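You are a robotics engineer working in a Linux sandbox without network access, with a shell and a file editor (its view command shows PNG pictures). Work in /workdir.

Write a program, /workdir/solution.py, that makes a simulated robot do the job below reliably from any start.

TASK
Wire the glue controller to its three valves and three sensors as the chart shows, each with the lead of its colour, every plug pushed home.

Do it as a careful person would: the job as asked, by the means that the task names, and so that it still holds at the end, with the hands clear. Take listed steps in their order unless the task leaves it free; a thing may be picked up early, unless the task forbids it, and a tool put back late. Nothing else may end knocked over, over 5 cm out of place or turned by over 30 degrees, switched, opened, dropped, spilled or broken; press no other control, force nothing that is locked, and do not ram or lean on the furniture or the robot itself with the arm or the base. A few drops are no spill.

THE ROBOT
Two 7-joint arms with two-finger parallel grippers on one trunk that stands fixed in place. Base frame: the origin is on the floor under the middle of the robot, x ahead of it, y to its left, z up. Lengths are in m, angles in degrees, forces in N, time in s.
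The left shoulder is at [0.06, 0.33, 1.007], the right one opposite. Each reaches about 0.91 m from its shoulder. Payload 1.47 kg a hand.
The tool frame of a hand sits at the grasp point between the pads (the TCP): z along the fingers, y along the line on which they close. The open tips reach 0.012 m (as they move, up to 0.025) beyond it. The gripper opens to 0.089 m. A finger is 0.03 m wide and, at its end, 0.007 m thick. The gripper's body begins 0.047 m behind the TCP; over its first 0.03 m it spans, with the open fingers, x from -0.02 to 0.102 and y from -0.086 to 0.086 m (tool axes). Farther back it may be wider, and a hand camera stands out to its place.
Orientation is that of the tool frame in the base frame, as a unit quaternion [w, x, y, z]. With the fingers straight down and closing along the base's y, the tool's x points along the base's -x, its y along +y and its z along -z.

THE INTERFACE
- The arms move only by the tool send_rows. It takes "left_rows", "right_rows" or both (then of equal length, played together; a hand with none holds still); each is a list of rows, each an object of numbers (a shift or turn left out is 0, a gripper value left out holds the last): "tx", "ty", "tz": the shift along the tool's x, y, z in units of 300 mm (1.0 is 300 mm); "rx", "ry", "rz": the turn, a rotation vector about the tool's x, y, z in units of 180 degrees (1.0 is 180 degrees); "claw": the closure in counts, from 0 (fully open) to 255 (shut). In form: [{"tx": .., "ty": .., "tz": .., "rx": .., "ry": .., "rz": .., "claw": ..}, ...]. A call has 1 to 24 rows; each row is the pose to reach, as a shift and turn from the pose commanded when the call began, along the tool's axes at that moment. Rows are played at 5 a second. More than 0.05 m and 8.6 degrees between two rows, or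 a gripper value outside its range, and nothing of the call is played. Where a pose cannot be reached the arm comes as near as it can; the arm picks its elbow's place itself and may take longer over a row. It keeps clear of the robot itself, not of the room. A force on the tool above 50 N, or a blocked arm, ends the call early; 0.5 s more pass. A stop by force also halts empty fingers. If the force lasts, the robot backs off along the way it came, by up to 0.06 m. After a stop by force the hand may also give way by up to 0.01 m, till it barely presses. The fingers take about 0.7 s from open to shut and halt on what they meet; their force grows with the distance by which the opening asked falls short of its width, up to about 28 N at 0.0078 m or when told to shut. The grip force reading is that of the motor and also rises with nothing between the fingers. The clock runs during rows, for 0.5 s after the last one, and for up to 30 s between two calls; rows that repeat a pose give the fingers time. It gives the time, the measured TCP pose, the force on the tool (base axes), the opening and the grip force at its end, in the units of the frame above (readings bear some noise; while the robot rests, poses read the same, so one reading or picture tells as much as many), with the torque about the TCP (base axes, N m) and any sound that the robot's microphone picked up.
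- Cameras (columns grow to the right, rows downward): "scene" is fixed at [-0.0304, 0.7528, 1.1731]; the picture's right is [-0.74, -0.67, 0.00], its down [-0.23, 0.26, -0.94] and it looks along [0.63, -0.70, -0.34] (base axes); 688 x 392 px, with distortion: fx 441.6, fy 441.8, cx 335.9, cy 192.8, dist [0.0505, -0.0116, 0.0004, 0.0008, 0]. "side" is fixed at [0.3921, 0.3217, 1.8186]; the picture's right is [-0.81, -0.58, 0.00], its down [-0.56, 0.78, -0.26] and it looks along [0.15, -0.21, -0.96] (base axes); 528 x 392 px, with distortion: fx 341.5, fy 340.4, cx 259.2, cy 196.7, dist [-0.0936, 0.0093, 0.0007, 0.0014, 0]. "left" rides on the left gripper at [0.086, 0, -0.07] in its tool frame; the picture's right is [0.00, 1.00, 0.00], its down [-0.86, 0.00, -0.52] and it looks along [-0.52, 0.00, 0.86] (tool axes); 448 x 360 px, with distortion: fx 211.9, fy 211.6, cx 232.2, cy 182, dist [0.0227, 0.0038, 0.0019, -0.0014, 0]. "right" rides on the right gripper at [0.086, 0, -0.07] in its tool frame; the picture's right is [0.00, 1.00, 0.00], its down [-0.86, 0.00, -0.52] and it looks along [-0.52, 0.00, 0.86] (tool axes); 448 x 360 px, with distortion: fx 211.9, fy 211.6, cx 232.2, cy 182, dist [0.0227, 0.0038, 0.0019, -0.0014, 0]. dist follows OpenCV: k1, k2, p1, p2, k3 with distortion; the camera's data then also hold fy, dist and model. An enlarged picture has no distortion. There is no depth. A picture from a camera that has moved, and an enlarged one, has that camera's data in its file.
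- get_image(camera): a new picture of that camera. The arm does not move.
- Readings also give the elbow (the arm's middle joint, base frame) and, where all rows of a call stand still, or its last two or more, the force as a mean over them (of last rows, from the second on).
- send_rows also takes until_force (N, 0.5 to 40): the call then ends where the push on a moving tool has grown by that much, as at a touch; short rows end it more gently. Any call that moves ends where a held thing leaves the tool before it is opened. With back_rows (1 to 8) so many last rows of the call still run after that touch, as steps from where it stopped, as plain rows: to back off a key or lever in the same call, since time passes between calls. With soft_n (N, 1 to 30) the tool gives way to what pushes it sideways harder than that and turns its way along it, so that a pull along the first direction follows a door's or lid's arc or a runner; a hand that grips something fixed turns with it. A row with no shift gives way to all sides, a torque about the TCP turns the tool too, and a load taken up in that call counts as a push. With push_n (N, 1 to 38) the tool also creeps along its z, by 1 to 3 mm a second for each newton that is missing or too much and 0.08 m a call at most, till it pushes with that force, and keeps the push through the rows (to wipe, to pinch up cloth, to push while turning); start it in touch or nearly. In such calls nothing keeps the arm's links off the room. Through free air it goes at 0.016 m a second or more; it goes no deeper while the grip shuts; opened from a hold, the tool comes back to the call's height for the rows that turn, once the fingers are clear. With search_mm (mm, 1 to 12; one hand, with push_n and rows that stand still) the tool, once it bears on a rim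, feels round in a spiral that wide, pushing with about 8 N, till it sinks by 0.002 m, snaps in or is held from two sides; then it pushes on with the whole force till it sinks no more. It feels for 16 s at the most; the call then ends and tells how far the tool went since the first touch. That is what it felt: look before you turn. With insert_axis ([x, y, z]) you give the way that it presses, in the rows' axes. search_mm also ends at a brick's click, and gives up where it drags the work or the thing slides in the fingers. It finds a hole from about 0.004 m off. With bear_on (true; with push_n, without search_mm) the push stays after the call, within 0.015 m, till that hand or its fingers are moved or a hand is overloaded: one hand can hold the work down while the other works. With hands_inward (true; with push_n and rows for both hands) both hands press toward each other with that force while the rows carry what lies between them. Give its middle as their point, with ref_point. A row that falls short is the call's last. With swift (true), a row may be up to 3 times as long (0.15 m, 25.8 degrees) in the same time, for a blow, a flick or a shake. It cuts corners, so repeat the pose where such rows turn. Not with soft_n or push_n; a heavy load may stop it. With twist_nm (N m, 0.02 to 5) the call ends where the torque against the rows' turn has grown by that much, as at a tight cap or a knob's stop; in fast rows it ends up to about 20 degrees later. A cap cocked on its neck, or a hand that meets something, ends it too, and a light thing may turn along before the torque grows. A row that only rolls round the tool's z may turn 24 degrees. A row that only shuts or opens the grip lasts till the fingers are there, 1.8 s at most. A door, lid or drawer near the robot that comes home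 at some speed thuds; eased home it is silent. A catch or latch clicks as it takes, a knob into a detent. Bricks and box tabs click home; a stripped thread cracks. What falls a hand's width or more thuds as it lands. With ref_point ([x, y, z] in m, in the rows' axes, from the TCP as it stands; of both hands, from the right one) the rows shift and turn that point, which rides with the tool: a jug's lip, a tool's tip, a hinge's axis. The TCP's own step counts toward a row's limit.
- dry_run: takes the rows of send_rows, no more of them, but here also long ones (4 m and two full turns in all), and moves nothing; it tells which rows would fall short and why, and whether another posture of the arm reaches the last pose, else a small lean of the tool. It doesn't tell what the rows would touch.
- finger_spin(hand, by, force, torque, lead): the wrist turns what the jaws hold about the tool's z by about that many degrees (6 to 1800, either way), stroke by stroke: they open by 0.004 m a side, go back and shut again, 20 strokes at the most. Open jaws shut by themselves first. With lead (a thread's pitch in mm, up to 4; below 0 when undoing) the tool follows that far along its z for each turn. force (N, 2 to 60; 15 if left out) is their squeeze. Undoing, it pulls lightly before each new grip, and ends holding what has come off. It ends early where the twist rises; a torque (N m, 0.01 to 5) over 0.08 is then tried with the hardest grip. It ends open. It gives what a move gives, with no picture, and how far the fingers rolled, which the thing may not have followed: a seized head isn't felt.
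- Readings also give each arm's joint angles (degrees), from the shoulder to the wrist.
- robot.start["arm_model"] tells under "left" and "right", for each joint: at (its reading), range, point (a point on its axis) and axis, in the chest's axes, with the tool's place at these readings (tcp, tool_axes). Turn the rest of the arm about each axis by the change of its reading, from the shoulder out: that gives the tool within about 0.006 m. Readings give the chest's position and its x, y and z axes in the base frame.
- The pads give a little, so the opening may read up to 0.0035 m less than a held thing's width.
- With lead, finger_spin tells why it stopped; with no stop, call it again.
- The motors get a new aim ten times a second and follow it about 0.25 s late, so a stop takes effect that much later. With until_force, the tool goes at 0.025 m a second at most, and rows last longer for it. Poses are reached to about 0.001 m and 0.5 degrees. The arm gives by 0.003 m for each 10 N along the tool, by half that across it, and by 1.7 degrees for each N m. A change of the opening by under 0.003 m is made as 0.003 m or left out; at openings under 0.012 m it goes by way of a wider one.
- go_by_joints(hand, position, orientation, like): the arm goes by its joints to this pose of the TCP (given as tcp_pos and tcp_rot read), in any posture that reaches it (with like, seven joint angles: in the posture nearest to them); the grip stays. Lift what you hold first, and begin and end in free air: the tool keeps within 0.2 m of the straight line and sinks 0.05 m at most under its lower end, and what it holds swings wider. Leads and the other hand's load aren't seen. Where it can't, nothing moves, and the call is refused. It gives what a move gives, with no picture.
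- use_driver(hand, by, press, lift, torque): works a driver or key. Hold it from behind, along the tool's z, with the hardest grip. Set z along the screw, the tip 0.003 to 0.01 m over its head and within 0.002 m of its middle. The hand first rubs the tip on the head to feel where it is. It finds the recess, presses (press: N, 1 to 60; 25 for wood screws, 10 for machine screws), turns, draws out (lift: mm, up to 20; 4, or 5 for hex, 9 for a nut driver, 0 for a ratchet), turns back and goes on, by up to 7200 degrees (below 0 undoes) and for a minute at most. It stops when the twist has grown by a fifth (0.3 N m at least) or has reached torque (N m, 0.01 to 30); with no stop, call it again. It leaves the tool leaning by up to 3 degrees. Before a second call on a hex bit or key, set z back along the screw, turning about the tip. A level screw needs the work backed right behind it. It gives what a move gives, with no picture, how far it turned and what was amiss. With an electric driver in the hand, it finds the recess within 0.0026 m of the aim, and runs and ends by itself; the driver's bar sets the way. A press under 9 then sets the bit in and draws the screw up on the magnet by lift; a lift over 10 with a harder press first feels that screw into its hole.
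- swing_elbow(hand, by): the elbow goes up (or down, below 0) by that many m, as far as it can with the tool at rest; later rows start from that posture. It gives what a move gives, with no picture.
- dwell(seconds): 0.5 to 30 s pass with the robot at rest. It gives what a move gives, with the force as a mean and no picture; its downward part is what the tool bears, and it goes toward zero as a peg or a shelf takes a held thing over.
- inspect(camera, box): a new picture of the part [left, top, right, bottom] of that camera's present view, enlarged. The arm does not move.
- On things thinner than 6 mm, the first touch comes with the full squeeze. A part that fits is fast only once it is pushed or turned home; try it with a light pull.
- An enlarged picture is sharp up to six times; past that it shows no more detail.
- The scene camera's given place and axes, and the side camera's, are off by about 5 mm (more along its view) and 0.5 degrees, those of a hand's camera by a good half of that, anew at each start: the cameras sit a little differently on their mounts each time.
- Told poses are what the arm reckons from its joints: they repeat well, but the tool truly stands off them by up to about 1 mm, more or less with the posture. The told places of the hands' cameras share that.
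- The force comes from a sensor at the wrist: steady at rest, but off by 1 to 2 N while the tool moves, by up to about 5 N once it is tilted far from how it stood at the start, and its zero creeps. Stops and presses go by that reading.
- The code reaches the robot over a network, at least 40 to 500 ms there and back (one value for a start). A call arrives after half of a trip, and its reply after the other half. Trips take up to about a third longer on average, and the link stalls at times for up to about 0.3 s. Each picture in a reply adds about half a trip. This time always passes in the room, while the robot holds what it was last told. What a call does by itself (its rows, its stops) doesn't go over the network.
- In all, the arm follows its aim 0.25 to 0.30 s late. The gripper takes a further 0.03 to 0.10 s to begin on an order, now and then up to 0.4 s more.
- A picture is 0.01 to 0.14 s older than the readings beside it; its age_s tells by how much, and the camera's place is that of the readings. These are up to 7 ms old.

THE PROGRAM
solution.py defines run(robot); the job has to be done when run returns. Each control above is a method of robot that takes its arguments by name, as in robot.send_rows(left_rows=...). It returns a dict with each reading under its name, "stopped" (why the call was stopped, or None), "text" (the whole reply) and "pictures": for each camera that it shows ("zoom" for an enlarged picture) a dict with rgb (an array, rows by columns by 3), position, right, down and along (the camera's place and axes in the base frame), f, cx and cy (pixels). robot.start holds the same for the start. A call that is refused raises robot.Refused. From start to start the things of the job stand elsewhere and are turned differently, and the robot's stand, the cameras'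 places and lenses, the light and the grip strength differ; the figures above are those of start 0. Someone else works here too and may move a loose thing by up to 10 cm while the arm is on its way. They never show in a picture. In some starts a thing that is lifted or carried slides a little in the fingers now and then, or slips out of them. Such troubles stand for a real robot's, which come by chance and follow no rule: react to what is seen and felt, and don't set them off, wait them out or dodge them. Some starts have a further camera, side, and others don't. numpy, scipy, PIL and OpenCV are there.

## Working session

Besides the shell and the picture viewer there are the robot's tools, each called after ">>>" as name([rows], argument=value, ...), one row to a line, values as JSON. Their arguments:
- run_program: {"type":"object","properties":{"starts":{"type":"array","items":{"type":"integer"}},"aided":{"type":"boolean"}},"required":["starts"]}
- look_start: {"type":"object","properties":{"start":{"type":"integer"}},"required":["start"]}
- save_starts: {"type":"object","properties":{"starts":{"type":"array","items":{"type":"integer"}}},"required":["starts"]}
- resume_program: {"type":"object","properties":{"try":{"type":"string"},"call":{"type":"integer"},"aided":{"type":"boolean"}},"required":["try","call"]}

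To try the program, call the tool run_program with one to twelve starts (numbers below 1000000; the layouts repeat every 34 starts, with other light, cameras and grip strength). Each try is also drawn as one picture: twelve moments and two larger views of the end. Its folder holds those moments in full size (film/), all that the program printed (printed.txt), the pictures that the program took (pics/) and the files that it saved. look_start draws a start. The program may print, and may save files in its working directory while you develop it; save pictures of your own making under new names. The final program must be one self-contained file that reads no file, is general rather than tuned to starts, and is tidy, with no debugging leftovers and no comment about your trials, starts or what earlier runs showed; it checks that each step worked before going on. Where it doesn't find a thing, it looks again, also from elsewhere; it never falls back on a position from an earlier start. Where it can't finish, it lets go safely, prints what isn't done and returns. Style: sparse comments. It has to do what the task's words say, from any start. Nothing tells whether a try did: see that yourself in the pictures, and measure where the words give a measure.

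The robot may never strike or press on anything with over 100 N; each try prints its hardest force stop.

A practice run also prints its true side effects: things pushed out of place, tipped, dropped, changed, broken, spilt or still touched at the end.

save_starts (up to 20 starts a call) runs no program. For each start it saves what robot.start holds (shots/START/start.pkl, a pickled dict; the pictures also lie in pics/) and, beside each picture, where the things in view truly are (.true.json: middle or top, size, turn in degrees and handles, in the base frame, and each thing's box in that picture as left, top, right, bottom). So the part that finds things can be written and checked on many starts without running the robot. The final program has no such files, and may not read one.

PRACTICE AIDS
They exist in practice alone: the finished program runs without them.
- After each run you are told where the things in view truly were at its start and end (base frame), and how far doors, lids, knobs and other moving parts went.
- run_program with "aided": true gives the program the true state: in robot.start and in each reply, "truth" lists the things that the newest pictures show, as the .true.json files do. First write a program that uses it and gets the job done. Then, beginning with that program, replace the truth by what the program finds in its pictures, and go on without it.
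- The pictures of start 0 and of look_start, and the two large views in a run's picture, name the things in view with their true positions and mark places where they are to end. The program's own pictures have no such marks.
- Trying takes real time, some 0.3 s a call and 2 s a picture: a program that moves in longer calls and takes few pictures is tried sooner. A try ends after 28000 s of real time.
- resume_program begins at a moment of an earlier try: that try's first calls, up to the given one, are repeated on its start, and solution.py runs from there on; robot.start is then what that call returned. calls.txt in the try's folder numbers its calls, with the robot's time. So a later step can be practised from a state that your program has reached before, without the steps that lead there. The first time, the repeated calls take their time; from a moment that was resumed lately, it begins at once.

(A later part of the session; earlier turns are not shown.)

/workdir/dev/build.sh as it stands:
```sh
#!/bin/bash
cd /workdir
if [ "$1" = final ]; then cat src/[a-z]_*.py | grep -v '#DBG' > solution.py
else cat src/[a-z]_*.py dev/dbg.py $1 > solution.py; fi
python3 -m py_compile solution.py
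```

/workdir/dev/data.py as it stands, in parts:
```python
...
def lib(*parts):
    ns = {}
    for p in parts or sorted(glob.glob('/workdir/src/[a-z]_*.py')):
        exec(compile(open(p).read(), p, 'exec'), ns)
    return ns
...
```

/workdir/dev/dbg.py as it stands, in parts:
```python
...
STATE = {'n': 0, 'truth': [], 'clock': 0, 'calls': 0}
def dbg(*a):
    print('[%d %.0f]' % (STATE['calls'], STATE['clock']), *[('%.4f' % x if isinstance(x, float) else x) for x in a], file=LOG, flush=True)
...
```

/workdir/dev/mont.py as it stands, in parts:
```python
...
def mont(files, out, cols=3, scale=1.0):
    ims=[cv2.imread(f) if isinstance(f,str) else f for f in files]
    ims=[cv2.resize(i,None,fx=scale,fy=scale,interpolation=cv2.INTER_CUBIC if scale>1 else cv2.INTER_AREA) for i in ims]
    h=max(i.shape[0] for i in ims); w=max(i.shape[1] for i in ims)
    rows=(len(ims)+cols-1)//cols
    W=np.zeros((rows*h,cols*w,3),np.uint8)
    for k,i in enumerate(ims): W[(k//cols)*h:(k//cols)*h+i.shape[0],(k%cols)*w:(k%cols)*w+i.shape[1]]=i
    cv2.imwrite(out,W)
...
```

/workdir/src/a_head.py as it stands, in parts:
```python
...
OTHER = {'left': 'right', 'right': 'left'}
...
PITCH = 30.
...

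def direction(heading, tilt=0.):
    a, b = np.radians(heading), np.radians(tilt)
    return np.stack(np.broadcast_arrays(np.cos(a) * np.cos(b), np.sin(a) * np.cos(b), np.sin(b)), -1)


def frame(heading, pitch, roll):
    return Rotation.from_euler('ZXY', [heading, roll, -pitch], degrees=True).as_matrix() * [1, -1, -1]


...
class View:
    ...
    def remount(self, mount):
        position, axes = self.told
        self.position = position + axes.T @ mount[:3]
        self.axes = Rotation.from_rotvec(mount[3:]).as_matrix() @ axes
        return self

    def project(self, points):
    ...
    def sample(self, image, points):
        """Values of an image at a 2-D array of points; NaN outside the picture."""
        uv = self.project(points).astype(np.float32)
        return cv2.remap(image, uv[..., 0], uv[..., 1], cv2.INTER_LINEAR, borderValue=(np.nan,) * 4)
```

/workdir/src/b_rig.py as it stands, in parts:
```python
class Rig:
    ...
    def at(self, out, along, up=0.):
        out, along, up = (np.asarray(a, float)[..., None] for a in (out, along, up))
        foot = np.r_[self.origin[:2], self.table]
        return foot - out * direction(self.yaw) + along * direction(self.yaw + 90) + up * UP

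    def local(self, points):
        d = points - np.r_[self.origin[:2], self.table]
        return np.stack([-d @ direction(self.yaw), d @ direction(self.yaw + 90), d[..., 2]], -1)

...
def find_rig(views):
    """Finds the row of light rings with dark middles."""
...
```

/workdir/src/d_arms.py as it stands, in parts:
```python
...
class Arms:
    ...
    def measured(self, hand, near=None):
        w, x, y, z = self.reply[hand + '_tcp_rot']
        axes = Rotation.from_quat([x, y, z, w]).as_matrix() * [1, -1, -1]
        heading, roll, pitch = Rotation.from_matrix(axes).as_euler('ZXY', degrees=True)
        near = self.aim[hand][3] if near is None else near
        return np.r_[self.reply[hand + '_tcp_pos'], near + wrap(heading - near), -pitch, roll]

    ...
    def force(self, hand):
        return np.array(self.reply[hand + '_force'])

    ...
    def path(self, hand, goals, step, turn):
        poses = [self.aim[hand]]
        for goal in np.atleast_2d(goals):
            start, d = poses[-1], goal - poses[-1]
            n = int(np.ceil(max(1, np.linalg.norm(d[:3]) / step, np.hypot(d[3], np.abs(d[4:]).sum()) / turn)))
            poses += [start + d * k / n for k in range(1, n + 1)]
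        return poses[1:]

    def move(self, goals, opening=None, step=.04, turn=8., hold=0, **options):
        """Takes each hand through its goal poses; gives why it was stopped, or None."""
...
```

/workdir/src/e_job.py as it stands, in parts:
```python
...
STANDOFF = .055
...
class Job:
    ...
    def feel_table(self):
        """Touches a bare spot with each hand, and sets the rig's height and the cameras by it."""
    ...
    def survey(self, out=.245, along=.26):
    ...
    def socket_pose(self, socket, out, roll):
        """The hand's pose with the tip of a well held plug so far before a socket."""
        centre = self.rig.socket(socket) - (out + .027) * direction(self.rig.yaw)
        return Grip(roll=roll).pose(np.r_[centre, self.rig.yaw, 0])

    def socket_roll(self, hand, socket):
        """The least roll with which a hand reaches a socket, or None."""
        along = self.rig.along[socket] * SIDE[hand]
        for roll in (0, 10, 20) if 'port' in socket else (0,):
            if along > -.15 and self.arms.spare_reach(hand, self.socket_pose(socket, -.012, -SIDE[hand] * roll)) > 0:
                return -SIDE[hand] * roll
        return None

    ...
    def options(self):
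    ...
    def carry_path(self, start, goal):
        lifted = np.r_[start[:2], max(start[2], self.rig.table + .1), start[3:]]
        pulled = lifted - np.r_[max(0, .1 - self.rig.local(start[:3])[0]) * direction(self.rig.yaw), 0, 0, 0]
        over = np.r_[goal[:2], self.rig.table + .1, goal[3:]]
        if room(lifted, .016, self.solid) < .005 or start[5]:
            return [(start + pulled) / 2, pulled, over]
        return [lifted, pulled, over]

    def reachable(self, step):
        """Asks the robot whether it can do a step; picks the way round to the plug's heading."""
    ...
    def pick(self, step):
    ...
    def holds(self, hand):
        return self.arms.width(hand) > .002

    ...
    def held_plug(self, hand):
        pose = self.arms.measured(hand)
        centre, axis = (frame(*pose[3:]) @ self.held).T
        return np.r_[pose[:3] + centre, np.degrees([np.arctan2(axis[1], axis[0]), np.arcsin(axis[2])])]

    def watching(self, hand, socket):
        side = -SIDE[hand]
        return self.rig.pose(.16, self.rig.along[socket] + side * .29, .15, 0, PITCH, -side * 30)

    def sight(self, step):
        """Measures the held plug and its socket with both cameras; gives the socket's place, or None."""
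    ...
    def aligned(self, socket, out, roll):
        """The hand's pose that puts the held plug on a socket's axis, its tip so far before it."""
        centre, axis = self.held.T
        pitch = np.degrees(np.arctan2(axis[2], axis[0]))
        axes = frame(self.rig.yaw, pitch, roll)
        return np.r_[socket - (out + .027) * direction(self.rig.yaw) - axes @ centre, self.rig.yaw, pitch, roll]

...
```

```bash
cd /workdir; cat dev/data.py dev/mont.py; ls runs/015_start2 | head -30; ls runs/015_start2/pics | head; du -sh runs/015_start2; df -h /workdir | tail -1; grep -v '   mv' runs/015_start3/log.txt | cut -c1-180 | sed -e 's/Grip(cost=//; s/np.float64//g; s/, rough=False//' | grep -v 'closed\|grip (0.0' | head -64
```

```text
import sys, glob, pickle, os
import numpy as np
def lib(*parts):
    ns = {}
    for p in parts or sorted(glob.glob('/workdir/src/[a-z]_*.py')):
        exec(compile(open(p).read(), p, 'exec'), ns)
    return ns
def old_store(L, s):
    """runs/010 data in the survey's form"""
    import json, cv2
    f = f'/tmp/store010_{s}.pkl'
    if os.path.exists(f): return pickle.load(open(f, 'rb'))
    st = {}
    for n in 'rl0 rl1 rr0 rr1 ml0 ml1 mr0 mr1'.split():
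        r = pickle.load(open(f'/workdir/runs/010_start{s}/{n}.pkl', 'rb'))
        st[n] = dict(pic=r['pictures']['zoom'], hand='left' if n[1] == 'l' else 'right', truth=r['truth'])
    for h in ('left', 'right'):
        p = json.load(open(f'/workdir/runs/010_start{s}/pics/000_{h}.json')); p['rgb'] = cv2.imread(f'/workdir/runs/010_start{s}/pics/000_{h}.png')[..., ::-1].copy()
        st['s' + h[0]] = dict(pic=p, hand=h)
    V = {n: L['View'](d['pic'], d['hand']) for n, d in st.items()}
    rig = L['find_rig']([V[n] for n in V if n[0] == 'r'])
    m, seen = L['calibrate'](rig, [V[n] for n in V if n[0] in 'rs'])
    st['rig'] = (rig.origin, rig.yaw, rig.along, m)
    pickle.dump(st, open(f, 'wb'))
    return st
def stores(L):
    for s in (4, 6, 9, 13, 14, 17, 19, 20, 21, 22): yield s, old_store(L, s)
    for f in sorted(glob.glob('/workdir/runs/012*/store.pkl')): yield int(f.split('start')[1].split('/')[0]), pickle.load(open(f, 'rb'))
def unpack(L, st):
    o, yaw, along, m = st['rig']
    rig = L['Rig'](o, yaw); rig.along = along
    return rig, {n: L['View'](d['pic'], d['hand']).remount(m[d['hand']]) for n, d in st.items() if n != 'rig'}
def true_plugs(st, keys):
    T = {(t['name'].split()[0], tuple(t['centre'])) for n in keys for t in st[n]['truth'] if 'plug' in t['name']}
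    return sorted(T)
import sys, cv2, numpy as np
def mont(files, out, cols=3, scale=1.0):
    ims=[cv2.imread(f) if isinstance(f,str) else f for f in files]
    ims=[cv2.resize(i,None,fx=scale,fy=scale,interpolation=cv2.INTER_CUBIC if scale>1 else cv2.INTER_AREA) for i in ims]
    h=max(i.shape[0] for i in ims); w=max(i.shape[1] for i in ims)
    rows=(len(ims)+cols-1)//cols
    W=np.zeros((rows*h,cols*w,3),np.uint8)
    for k,i in enumerate(ims): W[(k//cols)*h:(k//cols)*h+i.shape[0],(k%cols)*w:(k%cols)*w+i.shape[1]]=i
    cv2.imwrite(out,W)
if __name__=='__main__':
    mont(sys.argv[4:],sys.argv[1],int(sys.argv[2]),float(sys.argv[3]))
020_map.pkl
031_map.pkl
042_sight.pkl
051_map.pkl
062_sight.pkl
071_map.pkl
082_sight.pkl
091_map.pkl
102_sight.pkl
107_sight.pkl
116_map.pkl
133_map.pkl
144_sight.pkl
153_map.pkl
171_map.pkl
182_sight.pkl
191_map.pkl
209_map.pkl
220_sight.pkl
225_sight.pkl
230_sight.pkl
242_map.pkl
253_sight.pkl
262_map.pkl
276_map.pkl
286_map.pkl
300_map.pkl
310_map.pkl
324_map.pkl
334_map.pkl
000_left.json
000_left.png
000_right.json
000_right.png
000_scene.json
000_scene.png
000_side.json
000_side.png
004_zoom.json
004_zoom.png
125M	runs/015_start2
/dev/vda        252G  2.4G   79G   3% /
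[20 25] MAP red:(41 -259 61),(83 -232 61) yel:(235 258 -63),(192 282 -63) blu:(125 -11 76),(76 -21 75) gre:(113 214 -128),(74 183 -129) whi:(193 -238 107),(241 -252 104) bla:(171 -
[22 34] touch left [(0.7403)] 0.7406 [-1.4 -0.7  1.4]
[25 41] touch right [(0.7403), (0.7402)] 0.7406 [0.1 0.2 0.4]
[26 43] rig [ 0.581  -0.0804  0.7923] 0.0662 [ 2.442   0.406  -4.6273 -0.6557 -8.3336  1.6451] [-0.4019  0.3375  0.3959 -1.1936  2.241   0.2201]
[31 46] MAP red:(41 -258 61),(82 -232 60) yel:(236 258 -63),(192 282 -63) blu:(124 -11 74),(76 -20 75) gre:(113 214 -128),(74 183 -129) whi:(193 -239 108),(241 -253 105) bla:(171 -
[32 46] dry left hand would fall short: row 2, 4 (row 2: the arm is stretched; short by 0.009 m and 2.0 degrees; another posture of the arm reaches the last pose)
[33 46] STEP blue right port 3 cost 0.9 [ 0.0759 -0.0205  0.0075] 75.1763 0.0, shift=0, lift=0.0, roll=0.0, opening=29)
[37 56] hover 0.98 [ 0.0752 -0.0239  0.006 ] [75.3  0.3] true-est [-0.9, 0.4, 1.7] tilt 0
[43 67] sight est-exp [-0.2 -0.   1.5 -0.7 -1.1] tilt -1.3 socket [-0.5  0.   0. ] [True, True] [0.64 0.67] true-est [1.0, 0.6, -0.6] tilt 0
[45 73] PUSH port 3 short -0.7 [ 0.7  0.5 -0.4  0.2 -0.4 -0.1] ['snap']
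[52 79] MAP red:(82 -232 60),(41 -258 61) yel:(235 258 -63),(192 282 -63) blu:(120 89 61) gre:(113 214 -128),(74 183 -129) whi:(193 -239 108),(242 -252 105) bla:(171 -133 -77),(220
[53 79] STEP yellow left valve B cost 2.7 [0.1917 0.2816 0.0075] -62.5530 0.0, shift=0, lift=0.0, roll=0.0, opening=29)
[57 88] hover 0.88 [0.1926 0.2809 0.0091] [-61.9   2.1] true-est [0.9, 0.7, -1.3] tilt 0
[63 97] sight est-exp [-0.6 -2.1  0.4 -0.1  0.9] tilt 1.0 socket [ 0.1 -0.2  0. ] [True, True] [0.63 0.38] true-est [0.6, 2.3, 0.1] tilt 0
[65 104] PUSH valve B short -1.3 [ 1.3 -0.4 -1.1  0.1 -0.9 -0.2] ['snap']
[72 109] MAP red:(82 -231 60),(41 -258 61) yel:(244 218 -105) blu:(120 89 61) gre:(112 216 -129),(75 183 -128) whi:(193 -238 108),(242 -252 105) bla:(171 -133 -76),(220 -146 -76)
[73 109] STEP blue right valve C cost 2.8 [0.1205 0.0887 0.0075] 61.4183 0.0, shift=0, lift=0.0, roll=0.0, opening=29)
[77 118] hover 0.97 [0.1199 0.0877 0.007 ] [61.1 -0.3] true-est [-1.1, -0.2, 0.7] tilt 0
[80 124] lay down (array([0.19  , 0.1   , 0.0075]), (0.06622934374550253))
[89 136] MAP red:(41 -259 62),(82 -232 60) yel:(244 218 -105) blu:(227 127 90) gre:(113 214 -128),(74 183 -128) whi:(193 -239 107),(241 -252 105) bla:(172 -134 -75),(220 -146 -76)
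[90 136] STEP white right photo eye cost 3.9 [ 0.1929 -0.2387  0.0075] 107.0900 0.0, shift=0, lift=0.0, roll=0.0, opening=29)
[94 146] hover 0.92 [ 0.1915 -0.2385  0.0071] [107.4  -1.7] true-est [-1.7, -0.9, 0.7] tilt 0
[100 157] sight est-exp [-0.8  0.1 -1.2 -0.8 -0.2] tilt -0.2 socket [-0.7 -0.2  0. ] [True, True] [0.62 0.59] true-est [1.2, 0.3, -0.4] tilt 0
[102 163] PUSH photo eye short -1.1 [ 1.1  0.7  0.1  0.1 -0.6 -0.3] ['snap']
[109 169] MAP red:(34 -257 48),(31 -231 42) yel:(244 218 -105) blu:(238 126 100) gre:(112 215 -129),(74 183 -128) whi:(279 -225 122) bla:(173 -134 -75),(220 -146 -76)
[110 169] STEP blue right valve C cost 3.7 [0.2383 0.1256 0.0075] 99.9834 0.0, shift=0, lift=0.0, roll=0.0, opening=29)
[114 180] hover 0.98 [0.2368 0.126  0.0071] [99.6 -1.2] true-est [-1.1, -0.4, 0.6] tilt -1
[117 185] lay down (array([0.19  , 0.1   , 0.0075]), (0.06622934374550253))
[126 198] MAP red:(34 -257 49),(30 -231 42) yel:(244 218 -105) blu:(233 127 91) gre:(112 216 -128),(74 183 -129) whi:(278 -225 122) bla:(172 -134 -75),(219 -147 -76)
[127 198] STEP blue right valve C cost 3.7 [0.2327 0.1273 0.0075] 91.4045 0.0, shift=0, lift=0.0, roll=0.0, opening=29)
[131 207] hover 0.96 [0.2317 0.1273 0.0065] [91.4  0.3] true-est [-1.2, -0.7, 1.3] tilt -1
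[134 212] lay down (array([0.19  , 0.1   , 0.0075]), (70.0662293437455))
[143 223] MAP red:(34 -257 49),(30 -231 42) yel:(244 218 -105) blu:(187 100 70) gre:(74 183 -128),(113 214 -128) whi:(278 -225 121) bla:(172 -134 -75),(220 -147 -76)
[144 223] STEP blue right valve C cost 3.5 [0.1865 0.1002 0.0075] 70.2611 0.0, shift=0, lift=0.0, roll=0.0, opening=29)
[148 232] hover 0.97 [0.1861 0.0997 0.0073] [70.1 -0.2] true-est [-0.8, -0.1, 0.4] tilt 0
[151 237] lay down (array([0.16  , 0.06  , 0.0075]), (0.06622934374550253))
[160 249] MAP red:(33 -258 47),(30 -231 43) yel:(244 219 -105) blu:(182 109 59) gre:(112 216 -128),(74 183 -129) whi:(278 -225 120) bla:(172 -134 -76),(220 -146 -76)
[161 249] STEP blue right valve C cost 3.3 [0.1824 0.1087 0.0075] 59.1348 0.0, shift=0, lift=0.0, roll=0.0, opening=29)
[165 258] hover 0.97 [0.1814 0.1091 0.0076] [58.  -2.9] true-est [-1.5, 0.5, 0.1] tilt -2
[168 264] lay down (array([0.16  , 0.06  , 0.0075]), (0.06622934374550253))
[177 275] MAP red:(34 -258 48),(31 -231 42) yel:(244 218 -105) blu:(226 113 91) gre:(113 214 -128),(74 183 -129) whi:(278 -224 120) bla:(172 -134 -77),(220 -147 -76)
[178 275] STEP blue right valve C cost 3.6 [0.226  0.1133 0.0075] 90.8933 0.0, shift=0, lift=0.0, roll=0.0, opening=29)
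[182 284] hover 0.96 [0.2308 0.1128 0.0066] [98.1 -2.2] true-est [-1.1, -0.2, 1.2] tilt -1
[185 290] lay down (array([0.175 , 0.08  , 0.0075]), (70.0662293437455))
[194 301] MAP red:(34 -258 47),(30 -231 42) yel:(244 218 -105) blu:(174 81 70) gre:(74 183 -129),(112 215 -128) whi:(278 -224 120) bla:(220 -147 -77),(173 -133 -77)
[195 301] STEP blue right valve C cost 4.7 [0.1744 0.0807 0.0075] 70.1684 0.0, shift=0, lift=0.0, roll=0.0, opening=29)
[199 310] hover 0.98 [0.1739 0.0797 0.0078] [69.8  0.3] true-est [-1.0, -0.1, -0.1] tilt 0
[202 316] lay down (array([0.145 , 0.06  , 0.0075]), (35.066229343745505))
[211 328] MAP red:(34 -257 48),(30 -231 42) yel:(244 218 -105) blu:(142 79 57) gre:(113 214 -128),(74 183 -129) whi:(278 -225 120) bla:(219 -147 -76),(173 -133 -77)
[212 328] STEP blue right valve C cost 2.9 [0.1415 0.0794 0.0075] 57.0593 0.0, shift=0, lift=0.0, roll=0.0, opening=29)
[216 337] hover 0.98 [0.1408 0.0785 0.0069] [55.9  0.3] true-est [-1.2, 0.0, 0.8] tilt 0
[219 343] lay down (array([0.19  , 0.1   , 0.0075]), (0.06622934374550253))
[228 355] MAP red:(34 -258 48),(30 -231 42) yel:(244 218 -105) blu:(188 116 63) gre:(113 214 -128),(74 183 -129) whi:(278 -224 120) bla:(174 -135 -74),(220 -147 -76)
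[229 355] STEP blue right valve C cost 3.3 [0.1883 0.1164 0.0075] 62.6772 0.0, shift=0, lift=0.0, roll=0.0, opening=29)
[233 364] hover 0.98 [0.1881 0.1161 0.0089] [62.1 -3. ] true-est [-0.7, 0.5, -1.2] tilt -1
[236 370] lay down (array([0.16  , 0.06  , 0.0075]), (35.066229343745505))
[245 381] MAP red:(34 -257 48),(31 -231 42) yel:(244 218 -105) blu:(163 94 69) gre:(74 183 -129),(113 214 -128) whi:(278 -224 120) bla:(220 -146 -76),(174 -138 -75)
[246 381] STEP blue right valve C cost 3.6 [0.163  0.0936 0.0075] 69.1234 0.0, shift=0, lift=0.0, roll=0.0, opening=29)
[250 392] hover 0.98 [0.1624 0.0922 0.0075] [68.8  0. ] true-est [-1.5, 0.4, 0.2] tilt 0
[253 397] lay down (array([0.16  , 0.06  , 0.0075]), (0.06622934374550253))
[262 409] MAP red:(34 -257 48),(31 -231 43) yel:(244 218 -105) blu:(161 114 63) gre:(113 214 -128),(74 183 -128) whi:(278 -224 119) bla:(174 -137 -75),(219 -147 -77)
[263 409] STEP blue right valve C cost 3.1 [0.1609 0.1143 0.0075] 63.3777 0.0, shift=0, lift=0.0, roll=0.0, opening=29)
[267 418] hover 0.98 [0.1603 0.114  0.0075] [64.  -0.9] true-est [-0.6, 0.6, 0.2] tilt 0
[270 424] lay down (array([0.16  , 0.06  , 0.0075]), (0.06622934374550253))
```

```bash
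cd /workdir; cat > dev/top.py <<'EOF'
"""top.py run_dir out.png [call numbers...] : the surveys as seen from above"""
import sys, glob, pickle, os
import numpy as np, cv2
sys.path.insert(0, '/workdir/dev')
from data import lib
L = lib()
def load(f):
    d = pickle.load(open(f, 'rb'))
    o, yaw, along, m = d['rig']
    rig = L['Rig'](o, yaw); rig.along = along
    return d, rig, [L['View'](p, h).remount(m[h]) for p, h in d['pics']]
def top(f, step=.0016, A=.52):
    d, rig, views = load(f)
    out, along = np.mgrid[-.03:.34:step, A:-A:-step]
    grid = rig.at(out, along, .004)
    img = np.zeros(out.shape + (3,), np.float32); best = np.zeros(out.shape)
    for v in views:
        s = v.sample(cv2.GaussianBlur(v.rgb, (0, 0), .7), grid)
        w = L['unit'](v.position - grid)[..., 2] * ~np.isnan(s[..., 0])
        img = np.where((w > best)[..., None], s, img); best = np.maximum(w, best)
    img = np.ascontiguousarray(np.clip(img * 150 / np.median(img.max(2)), 0, 255).astype(np.uint8)[..., ::-1])
    for c, P in d.get('plugs', {}).items():
        for p in P:
            u, a, _ = rig.local(p[:3] + .034 * L['direction'](p[3]))
            cv2.circle(img, (int((A - a) / step), int((u + .03) / step)), 2, (255, 0, 255), -1)
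    cv2.putText(img, os.path.basename(f)[:3], (3, 14), 0, .5, (0, 255, 255), 1)
    return img
if __name__ == '__main__':
    from mont import mont
    files = sorted(glob.glob(sys.argv[1] + '/*_map.pkl'), key=lambda f: int(os.path.basename(f).split('_')[0]))
    if len(sys.argv) > 3: files = [f for f in files if os.path.basename(f).split('_')[0].lstrip('0') in sys.argv[3:]]
    else: files = files[1:13]
    mont([top(f) for f in files], sys.argv[2], 2)
EOF
python3 dev/top.py runs/015_start2 /tmp/a.png
```

```text
(no output)
```

View /tmp/a.png

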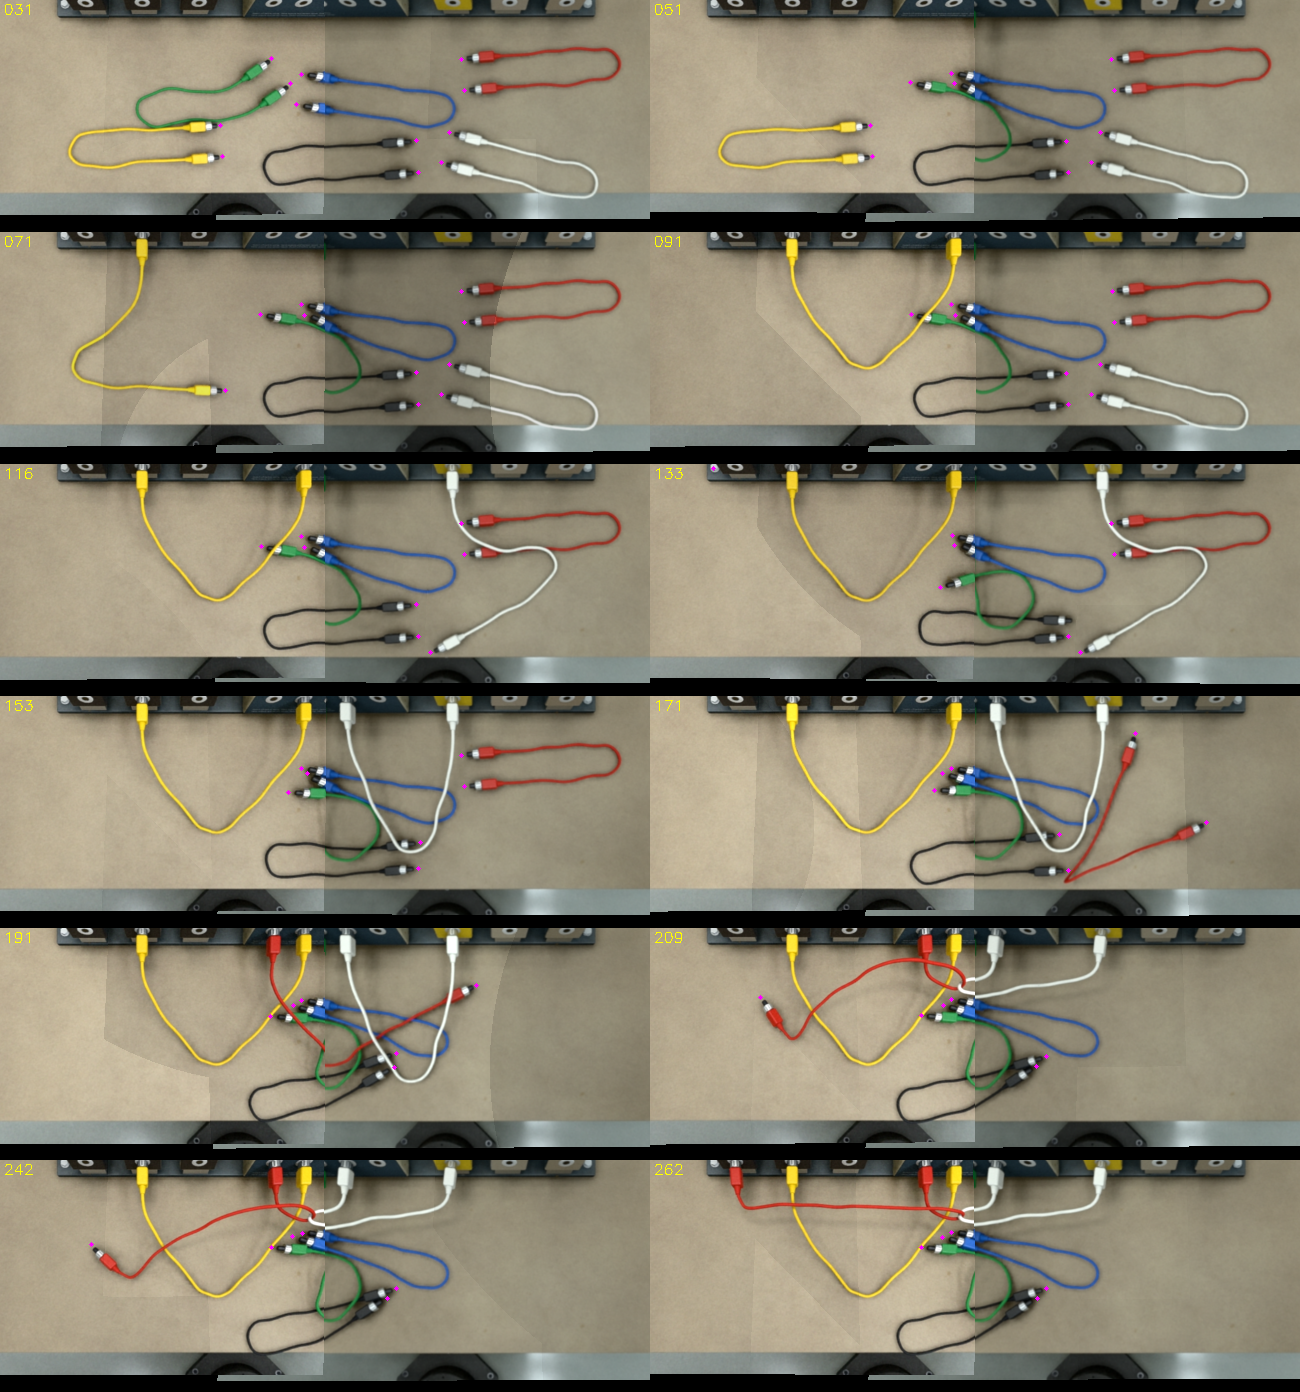

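```bash
cd /workdir; for s in 0 2; do grep -B1 PUSH runs/015_start$s/log.txt | grep -v '^--' | paste - - | sed -E 's/.*mv (.) .*F (\[[^]]*\]) w ([0-9.]*).*PUSH/\1 \2 \3/' ; done; grep -c 'left the tool' runs/015_start*/log.txt; grep '^4[34]\b' runs/015_start0/calls.txt | cut -c1-600
```

```text
l [-2.6, -0.3, -0.1] 0.0151 port 3 short -0.3 [ 0.3 -0.3  0.6  0.1 -0.6  0. ] ['snap']
l [-1.8, 0.3, -0.6] 0.0151 port 4 short -0.2 [ 0.2  0.3 -0.9 -0.1  0.3  0.1] ['snap']
l [-1.5, -0.2, -0.3] 0.0151 valve C short -0.2 [ 0.2 -0.4  0.8  0.1 -0.6  0.1] ['snap']
r [0.0, -0.1, -1.1] 0.0151 photo eye short 4.6 [-4.6  0.4 -1.8 -0.3 -0.7 -0.1] ['']
r [1.0, -0.2, -2.9] 0.0151 photo eye short -0.4 [ 0.4 -0.7  0.   0.2  0.1 -0. ] ['snap']
l [-4.7, -0.6, 1.0] 0.0151 port 2 short -0.4 [ 0.4 -0.1  0.1  0.2 -0.6 -0.4] ['snap']
l [-4.5, -2.0, 0.4] 0.0151 valve B short -0.1 [ 0.1 -0.2  0.1 -0.2  0.1 -0. ] ['snap']
r [1.3, -0.2, -0.7] 0.0151 port 5 short 8.9 [-8.9  3.9  0.8  0.5 -0.5  0. ] ['']
r [0.1, -1.1, -0.3] 0.0151 port 5 short 3.3 [-3.3 -0.1 -0.5 -0.4 -0.5 -0.3] ['']
r [1.4, -0.5, -0.9] 0.0151 port 5 short 3.6 [-3.6 -0.5 -0.4  0.  -0.1  0.3] ['']
l [-4.8, 1.9, 1.6] 0.0151 port 5 short -1.2 [ 1.2 -0.4  0.2  0.  -0.7  0.3] ['snap']
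r [0.3, 0.3, -0.3] 0.0151 port 6 short 10.2 [-10.2   2.3   1.    0.5   0.4  -0.1] ['']
r [-0.4, -0.5, -0.3] 0.0151 port 6 short -0.4 [ 0.4 -0.5  0.1 -0.2 -0.2 -0. ] ['snap']
l [-2.2, 0.3, -0.6] 0.0151 port 4 short -0.0 [ 0.  -0.3 -0.8  0.1 -0.6 -0. ] ['snap']
l [-3.5, -1.2, 0.3] 0.0151 valve B short -0.4 [ 0.4 -0.3 -0.4 -0.4 -0.1  0.1] ['snap']
l [-2.6, -1.2, -2.5] 0.0151 port 2 short -0.5 [ 0.5 -0.3  0.3 -0.1 -0.2 -0.3] ['snap']
r [-2.1, 2.4, 0.9] 0.0151 photo eye short 3.2 [-3.2  0.1 -0.8  0.6 -0.4 -0.1] ['']
r [-1.6, 2.5, -0.1] 0.0151 photo eye short -0.1 [ 0.1  0.9 -0.   0.   0.1  0.1] ['snap']
r [-2.4, 1.4, 1.0] 0.0151 port 5 short -0.0 [ 0.   0.1  0.2 -0.1 -0.  -0.2] ['snap']
l [1.8, -0.3, -0.7] 0.0151 port 1 short 0.3 [-0.3 -0.4 -0.1 -0.  -0.  -0.1] ['snap']
l [-1.7, -1.6, 0.1] 0.0151 valve A short 3.4 [-3.4  0.4 -1.   0.3 -0.7 -0.1] ['']
l [-1.4, -1.8, -1.6] 0.0151 valve A short 4.2 [-4.2 -0.4  0.2  0.  -0.3  0.1] ['']
l [-1.5, -1.6, 0.4] 0.0151 valve A short 4.0 [-4.  -0.   0.1  0.   0.2  0. ] ['']
l [-0.8, -0.9, -0.8] 0.0151 valve A short 0.8 [-0.8  0.3 -1.1  0.2 -0.5 -0.2] ['snap']
runs/015_start0/log.txt:2
runs/015_start1/log.txt:0
runs/015_start2/log.txt:0
runs/015_start3/log.txt:0
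43 54.7 s send_rows
44 57.8 s send_rows
```

```bash
cd /workdir; cat > /tmp/s.py <<'EOF'
import sys, glob, pickle, os
sys.path.insert(0, '/workdir/dev')
import numpy as np, cv2
from top import load, L
from mont import mont
ims=[]
for f in sys.argv[1:]:
    d, rig, views = load(f)
    for v in views:
        im = np.ascontiguousarray(np.clip(v.rgb*1.5,0,255).astype(np.uint8)[..., ::-1])
        p = d['plug']; ax = L['direction'](*p[3:])
        for s in (-27,-17,8,17,27):
            uv = v.project(p[:3] + s*1e-3*ax); cv2.circle(im, tuple(int(round(x)) for x in uv), 2, (255,0,255), -1)
        ims.append(im)
mont(ims, '/tmp/a.png', 4, .75)
EOF
python3 /tmp/s.py runs/015_start0/{042,133,198,203,285}_sight.pkl runs/015_start2/225_sight.pkl
```

```text
(no output)
```

View /tmp/a.png

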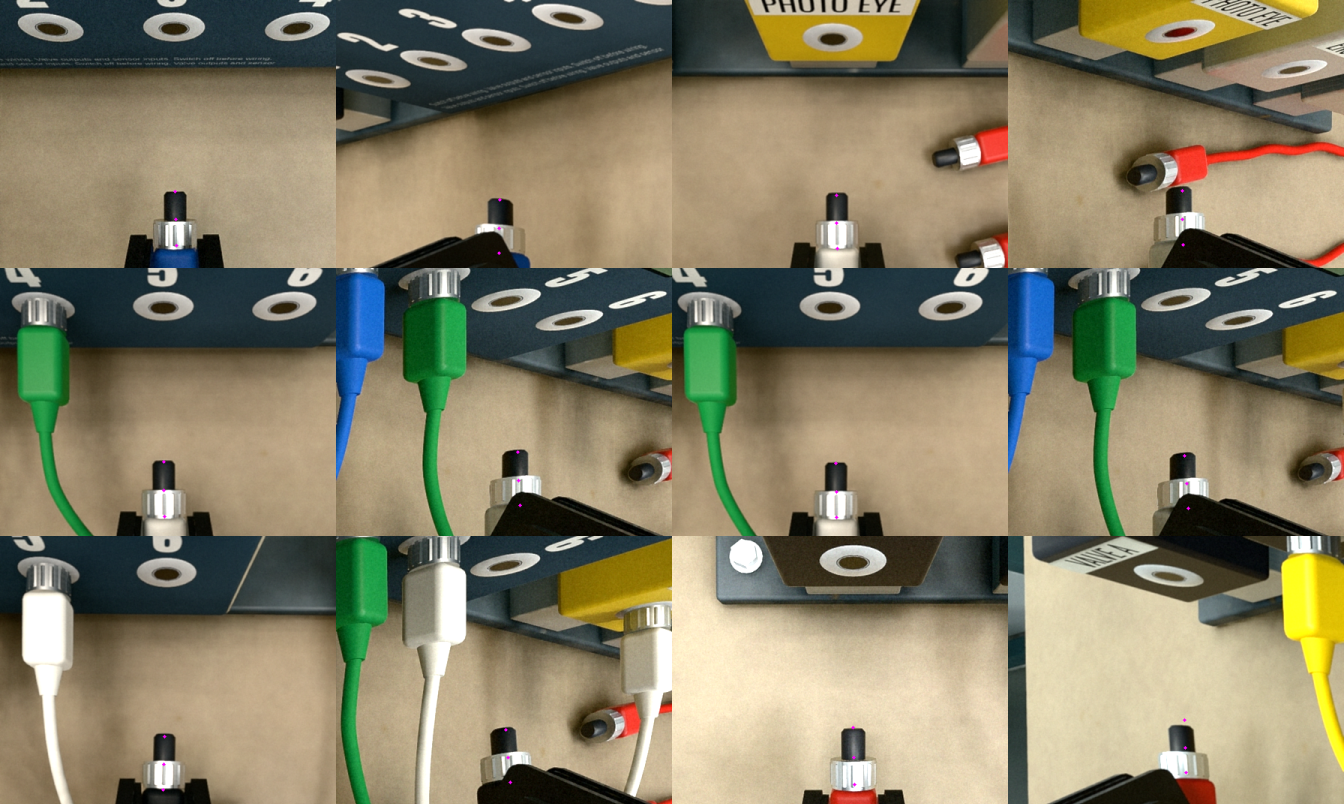

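```bash
cd /workdir; grep -E '^\[(13[0-9]|14[0-9]|189|19[0-9]|20[0-2]) ' runs/015_start0/log.txt | grep 'mv r' | cut -c1-330; echo; grep -h 'mv' runs/015_start*/log.txt | grep -o 'stopped.*' | sed -E 's/row [0-9]+//; s/left|right//' | sort | uniq -c
```

```text
[130 158]    mv r [0.491, -0.125, 0.771, 90.724, 30.0, 0.0] err  F [-1.4, -0.1, -0.1] w 0.0151 [154, -27, -136, 133, 30, 23, -105]  
[131 162]    mv r [0.586, -0.142, 0.815, -0.089, 30.0, 0.0] err  F [1.2, 0.0, -1.4] w 0.0151 [174, -22, -156, 125, -74, 16, 83]  
[134 164]    mv r [0.636, -0.141, 0.815, -0.089, 30.874, 0.0] err  F [1.6, -0.2, -0.6] w 0.0151 [165, -32, -145, 115, -78, 23, 80]  
[135 167]    mv r [0.662, -0.141, 0.815, -0.089, 30.874, 0.0] err [-16.6, 0.4, -1.8, -0.3, -0.7, -0.1] F [0.0, -0.1, -1.1] w 0.0151 [156, -38, -134, 112, -82, 31, 80] stopped in row 11 (right hand): the force on the tool changed by as much as was asked; the 
[136 169]    mv r [0.586, -0.142, 0.815, -0.089, 30.0, 0.0] err  F [1.6, -0.1, -0.8] w 0.0151 [153, -29, -132, 124, -86, 26, 88]  
[139 170]    mv r [0.638, -0.14, 0.818, -0.089, 23.48, 0.0] err  F [0.9, 0.0, -0.9] w 0.0151 [153, -40, -129, 111, -71, 35, 69]  
[140 174]    mv r [0.664, -0.14, 0.818, -0.089, 23.48, 0.0] err [-11.6, -0.7, 0.0, 0.2, 0.1, -0.0] F [1.0, -0.2, -2.9] w 0.0151 [155, -42, -130, 108, -69, 37, 66] stopped in row 13 (right hand): the force on the tool changed by as much as was asked; the snap
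[141 175]    mv r [0.652, -0.141, 0.818, 0.112, 23.541, -0.023] err  F [1.2, -0.1, -0.3] w 0.0252 [155, -41, -130, 108, -70, 36, 66]  
[142 176]    mv r [0.627, -0.141, 0.868, 0.112, 23.541, -0.023] err  F [1.2, -0.5, -0.9] w 0.0252 [148, -33, -122, 114, -63, 38, 63]  
[143 178]    mv r [0.435, -0.191, 1.04, -0.089, 22.0, 0.0] err  F [1.3, -0.1, -0.5] w 0.0888 [77, -44, -40, 138, -46, 66, 57]  
[149 182]    mv r [0.48, -0.191, 0.96, -0.089, 30.0, 20.0] err  F [0.4, 0.0, -0.5] w 0.0288 [76, -43, -63, 151, -64, 27, 65]  
[189 228]    mv r [0.385, -0.149, 0.845, 106.104, 30.0, 0.0] err [0.5, -1.5, -2.6, 0.3, 0.4, -0.7] F [-1.4, 0.0, -0.2] w 0.0283 [100, -86, -87, 145, -64, 66, -46]  
[191 230]    mv r [0.447, -0.132, 0.845, 108.288, 30.0, 0.0] err  F [-1.7, -0.3, -0.3] w 0.0283 [112, -85, -88, 131, -62, 67, -51]  
[193 231]    mv r [0.432, -0.091, 0.793, 106.596, 30.0, 0.0] err  F [-1.9, -0.2, -0.1] w 0.0283 [118, -86, -96, 132, -71, 59, -44]  
[194 233]    mv r [0.432, -0.091, 0.771, 106.596, 30.0, 0.0] err  F [-1.6, -0.3, 0.4] w 0.0283 [118, -87, -99, 132, -74, 57, -44]  
[195 234]    mv r [0.432, -0.091, 0.771, 106.596, 30.0, 0.0] err  F [-2.0, 0.0, 2.5] w 0.0151 [118, -87, -99, 132, -74, 57, -44]  
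[196 239]    mv r [0.586, 0.005, 0.815, -0.089, 30.0, 0.0] err  F [1.1, -0.3, -0.5] w 0.0151 [158, -66, -103, 108, -103, 68, 91]  
[199 240]    mv r [0.635, 0.007, 0.813, -0.089, 31.919, 0.0] err  F [1.1, -0.2, -0.7] w 0.0151 [161, -69, -106, 100, -105, 66, 87]  
[200 243]    mv r [0.661, 0.007, 0.813, -0.089, 31.919, 0.0] err [-20.9, 3.9, 0.8, 0.5, -0.5, 0.0] F [1.3, -0.2, -0.7] w 0.0151 [162, -69, -106, 97, -104, 67, 85] stopped in row 10 (right hand): the force on the tool changed by as much as was asked; the 
[201 245]    mv r [0.586, 0.005, 0.815, -0.089, 30.0, 0.0] err  F [1.9, 0.0, -0.9] w 0.0151 [158, -66, -103, 108, -102, 69, 91]  

      6 stopped in  ( hand): the force on the tool changed by as much as was asked; the 
     17 stopped in  ( hand): the force on the tool changed by as much as was asked; the  
     13 stopped in  ( hand): the force on the tool changed by as much as was asked; the  snap
     26 stopped in  ( hand): the force on the tool changed by as much as was asked; the c 
      8 stopped in  ( hand): the force on the tool changed by as much as was asked; the snap
      2 stopped in  ( hand): the held thing left the tool; the commanded pose is now the  
```

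```bash
cd /workdir; cat > dev/exp_ins.py <<'EOF'

import json, time
def true_plug(colour, p):
    T = [t for t in STATE['truth'] if t['name'] == colour + ' plug']
    return min(T, key=lambda t: np.linalg.norm(np.array(t['centre']) - p[:3]))
def pivot(job, socket, out, roll, dy, dz, dp):
    keep = job.held.copy()
    R = Rotation.from_euler('y', dp, degrees=True).as_matrix()
    tip = keep[:, 0] + .027 * keep[:, 1]
    axis = R @ keep[:, 1]
    job.held = np.array([tip - .027 * axis, axis]).T
    pose = job.aligned(socket, out, roll)
    job.held = keep
    return pose + np.r_[0, dy * 1e-3, dz * 1e-3, 0, 0, 0]
def settle(arms, hand, pose):
    off = arms.measured(hand) - arms.aim[hand]
    arms.aim[hand] = arms.aim[hand] + off
    arms.move({hand: pose})
def reading(job, hand, home, f0, t0):
    arms = job.arms
    e = (arms.measured(hand) - home) * [1e3, 1e3, 1e3, 1, 1, 1]
    return 'at %s F %s T %s %s' % (e.round(1).tolist(), (arms.force(hand) - f0).round(1).tolist(), (np.array(arms.reply[hand + '_torque']) - t0).round(3).tolist(), arms.reply.get('heard') or '')
def stepwise(job, hand, near, home):
    arms = job.arms
    arms.move({hand: near}, hold=2)
    f0, t0 = arms.force(hand), np.array(arms.reply[hand + '_torque'])
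    dbg('  R0', reading(job, hand, home, f0, t0))
    for k in range(3, 14):
        arms.move({hand: near + np.r_[.002 * k * direction(job.rig.yaw), 0, 0, 0]}, step=.002, hold=1)
        dbg('  R%d' % (2 * k - 4), reading(job, hand, home, f0, t0))
        if 'snap' in arms.heard[-1]: return True
        if abs(arms.force(hand)[0] - f0[0]) > 28: break
    return False
def experiment(self):
    arms = self.arms
    self.find_rig(); self.survey(); self.feel_table(); self.survey()
    step = next(s for s in self.options() if s.colour in ('yellow', 'white') and not s.grip.rough and self.socket_roll(s.hand, s.socket) == 0 and self.reachable(s))
    hand = step.hand
    dbg('STEP', step)
    assert self.pick(step)
    standoff = self.socket_pose(step.socket, STANDOFF, 0)
    arms.move({hand: self.carry_path(arms.aim[hand], standoff) + [standoff], OTHER[hand]: self.watching(hand, step.socket)}, step=.03)
    for trial in TRIALS:
        socket = self.sight(step)
        if socket is None: dbg('no sight'); break
        p = self.held_plug(hand); t = true_plug(step.colour, p)
        tip = p[:3] + .022 * direction(*p[3:]); axis = direction(arms.measured(hand)[3], t['tilt'] - 90)
        pose = arms.measured(hand)
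        self.held = frame(*pose[3:]).T @ np.array([tip - .022 * axis - pose[:3], axis]).T
        name, dy, dz, dp = trial
        near, home = pivot(self, socket, .004, 0, dy, dz, dp), pivot(self, socket, -.01, 0, dy, dz, dp)
        dbg('TRIAL', trial, 'held', (frame(0, PITCH, 0) @ self.held[:, 0] * 1e3).round(1), 'tilt', t['tilt'] - 90)
        if abs(near[4] - PITCH) > 15: break
        arms.move({hand: near}, step=.015)
        settle(arms, hand, near)
        arms.heard.clear()
        ok = globals()[name](self, hand, near, home)
        dbg('RESULT', trial, ok)
        arms.move({hand: arms.aim[hand] - np.r_[.025 * direction(self.rig.yaw), 0, 0, 0]}, step=.004)
        arms.move({hand: standoff}, step=.015)
        if not self.holds(hand): dbg('lost'); break
Job.run = experiment
TRIALS = [('stepwise', *t) for t in [(0, 0, 0), (1, 0, 0), (-1, 0, 0), (0, 1, 0), (0, -1, 0), (0, 0, 2), (0, 0, -2), (2, 0, 0), (-2, 0, 0), (0, 2, 0), (0, -2, 0), (0, 0, 4), (0, 0, -4), (3, 0, 0), (0, 3, 0), (0, -3, 0)]]
EOF
dev/build.sh dev/exp_ins.py
```

```text
(no output)
```

>>> run_program(starts=[0,1], aided=true)

```text
start 0: the program ran to its end; ended at 312 s after 269 calls; force stops 1, the hardest at 53 N; side effects: tw white lead b is still touched; picture: runs/016_start0/film.png
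truly, at the start (base frame, m): red lead middle [0.649, -0.342, 0.743]; red plug middle [0.602, -0.226, 0.748], turned -74.0 degrees; red plug middle [0.651, -0.214, 0.748], turned -70.0 degrees; yellow lead middle [0.448, 0.471, 0.743]; yellow plug middle [0.473, 0.347, 0.748], turned -73.0 degrees; yellow plug middle [0.519, 0.367, 0.748], turned -70.0 degrees; blue lead middle [0.506, 0.07, 0.744]; blue plug middle [0.531, 0.191, 0.748], turned -85.0 degrees; blue plug middle [0.581, 0.175, 0.748], turned -114.0 degrees; white lead middle [0.467, -0.234, 0.743]; white plug middle [0.441, -0.11, 0.748], turned -84.0 degrees; white plug middle [0.491, -0.11, 0.748], turned -89.0 degrees; green lead middle [0.506, 0.385, 0.744]; green plug middle [0.551, 0.266, 0.748], turned -109.0 degrees; green plug middle [0.593, 0.293, 0.748], turned -138.0 degrees; black lead middle [0.479, 0.084, 0.744]
truly, at the end (base frame, m): red lead middle [0.649, -0.342, 0.743]; red plug middle [0.602, -0.226, 0.748], turned -74.0 degrees; red plug middle [0.651, -0.214, 0.748], turned -70.0 degrees; yellow lead middle [0.448, 0.471, 0.743]; yellow plug middle [0.473, 0.347, 0.748], turned -73.0 degrees; yellow plug middle [0.519, 0.367, 0.748], turned -70.0 degrees; blue lead middle [0.506, 0.07, 0.744]; blue plug middle [0.531, 0.191, 0.748], turned -85.0 degrees; blue plug middle [0.581, 0.175, 0.748], turned -114.0 degrees; white lead middle [0.44, -0.139, 0.751]; white plug middle [0.432, 0.014, 0.748], turned -69.0 degrees; white plug middle [0.585, -0.142, 0.79], turned 0.0 degrees; green lead middle [0.506, 0.385, 0.744]; green plug middle [0.551, 0.266, 0.748], turned -109.0 degrees; green plug middle [0.593, 0.293, 0.748], turned -138.0 degrees; black lead middle [0.479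, 0.084, 0.744]
Not plugged: valve A, valve B, valve C, port 1, port 2, port 3, port 4, port 5, port 6, photo eye, encoder, pressure

start 1: the program ran to its end; ended at 408 s after 275 calls; force stops 1, the hardest at 50 N; side effects: tw white lead b is still touched; picture: runs/016_start1/film.png
truly, at the start (base frame, m): red lead middle [0.528, -0.344, 0.743]; red plug middle [0.455, -0.241, 0.748], turned -64.0 degrees; red plug middle [0.501, -0.22, 0.748], turned -61.0 degrees; yellow lead middle [0.377, 0.334, 0.743]; yellow plug middle [0.35, 0.21, 0.748], turned -96.0 degrees; yellow plug middle [0.4, 0.21, 0.748], turned -94.0 degrees; blue lead middle [0.544, -0.108, 0.743]; blue plug middle [0.496, 0.007, 0.748], turned -76.0 degrees; blue plug middle [0.545, 0.02, 0.748], turned -73.0 degrees; white lead middle [0.374, -0.4, 0.743]; white plug middle [0.359, -0.275, 0.748], turned -89.0 degrees; white plug middle [0.408, -0.279, 0.748], turned -93.0 degrees; green lead middle [0.551, 0.336, 0.743]; green plug middle [0.493, 0.234, 0.748], turned -116.0 degrees; green plug middle [0.535, 0.207, 0.748], turned -126.0 degrees; black lead middle [0.4, -0.068, 0.743]
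truly, at the end (base frame, m): red lead middle [0.528, -0.344, 0.743]; red plug middle [0.455, -0.241, 0.748], turned -64.0 degrees; red plug middle [0.501, -0.22, 0.748], turned -61.0 degrees; yellow lead middle [0.377, 0.334, 0.743]; yellow plug middle [0.35, 0.21, 0.748], turned -96.0 degrees; yellow plug middle [0.4, 0.21, 0.748], turned -94.0 degrees; blue lead middle [0.544, -0.108, 0.743]; blue plug middle [0.496, 0.007, 0.748], turned -76.0 degrees; blue plug middle [0.545, 0.02, 0.748], turned -73.0 degrees; white lead middle [0.327, -0.252, 0.687]; white plug middle [0.294, -0.247, 0.49], turned -78.0 degrees; white plug middle [0.487, -0.241, 0.789], turned -7.0 degrees; green lead middle [0.551, 0.336, 0.743]; green plug middle [0.493, 0.234, 0.748], turned -116.0 degrees; green plug middle [0.535, 0.207, 0.748], turned -126.0 degrees; black lead middle [0.4, -0.068, 0.743]
Not plugged: valve A, valve B, valve C, port 1, port 2, port 3, port 4, port 5, port 6, photo eye, encoder, pressure
```

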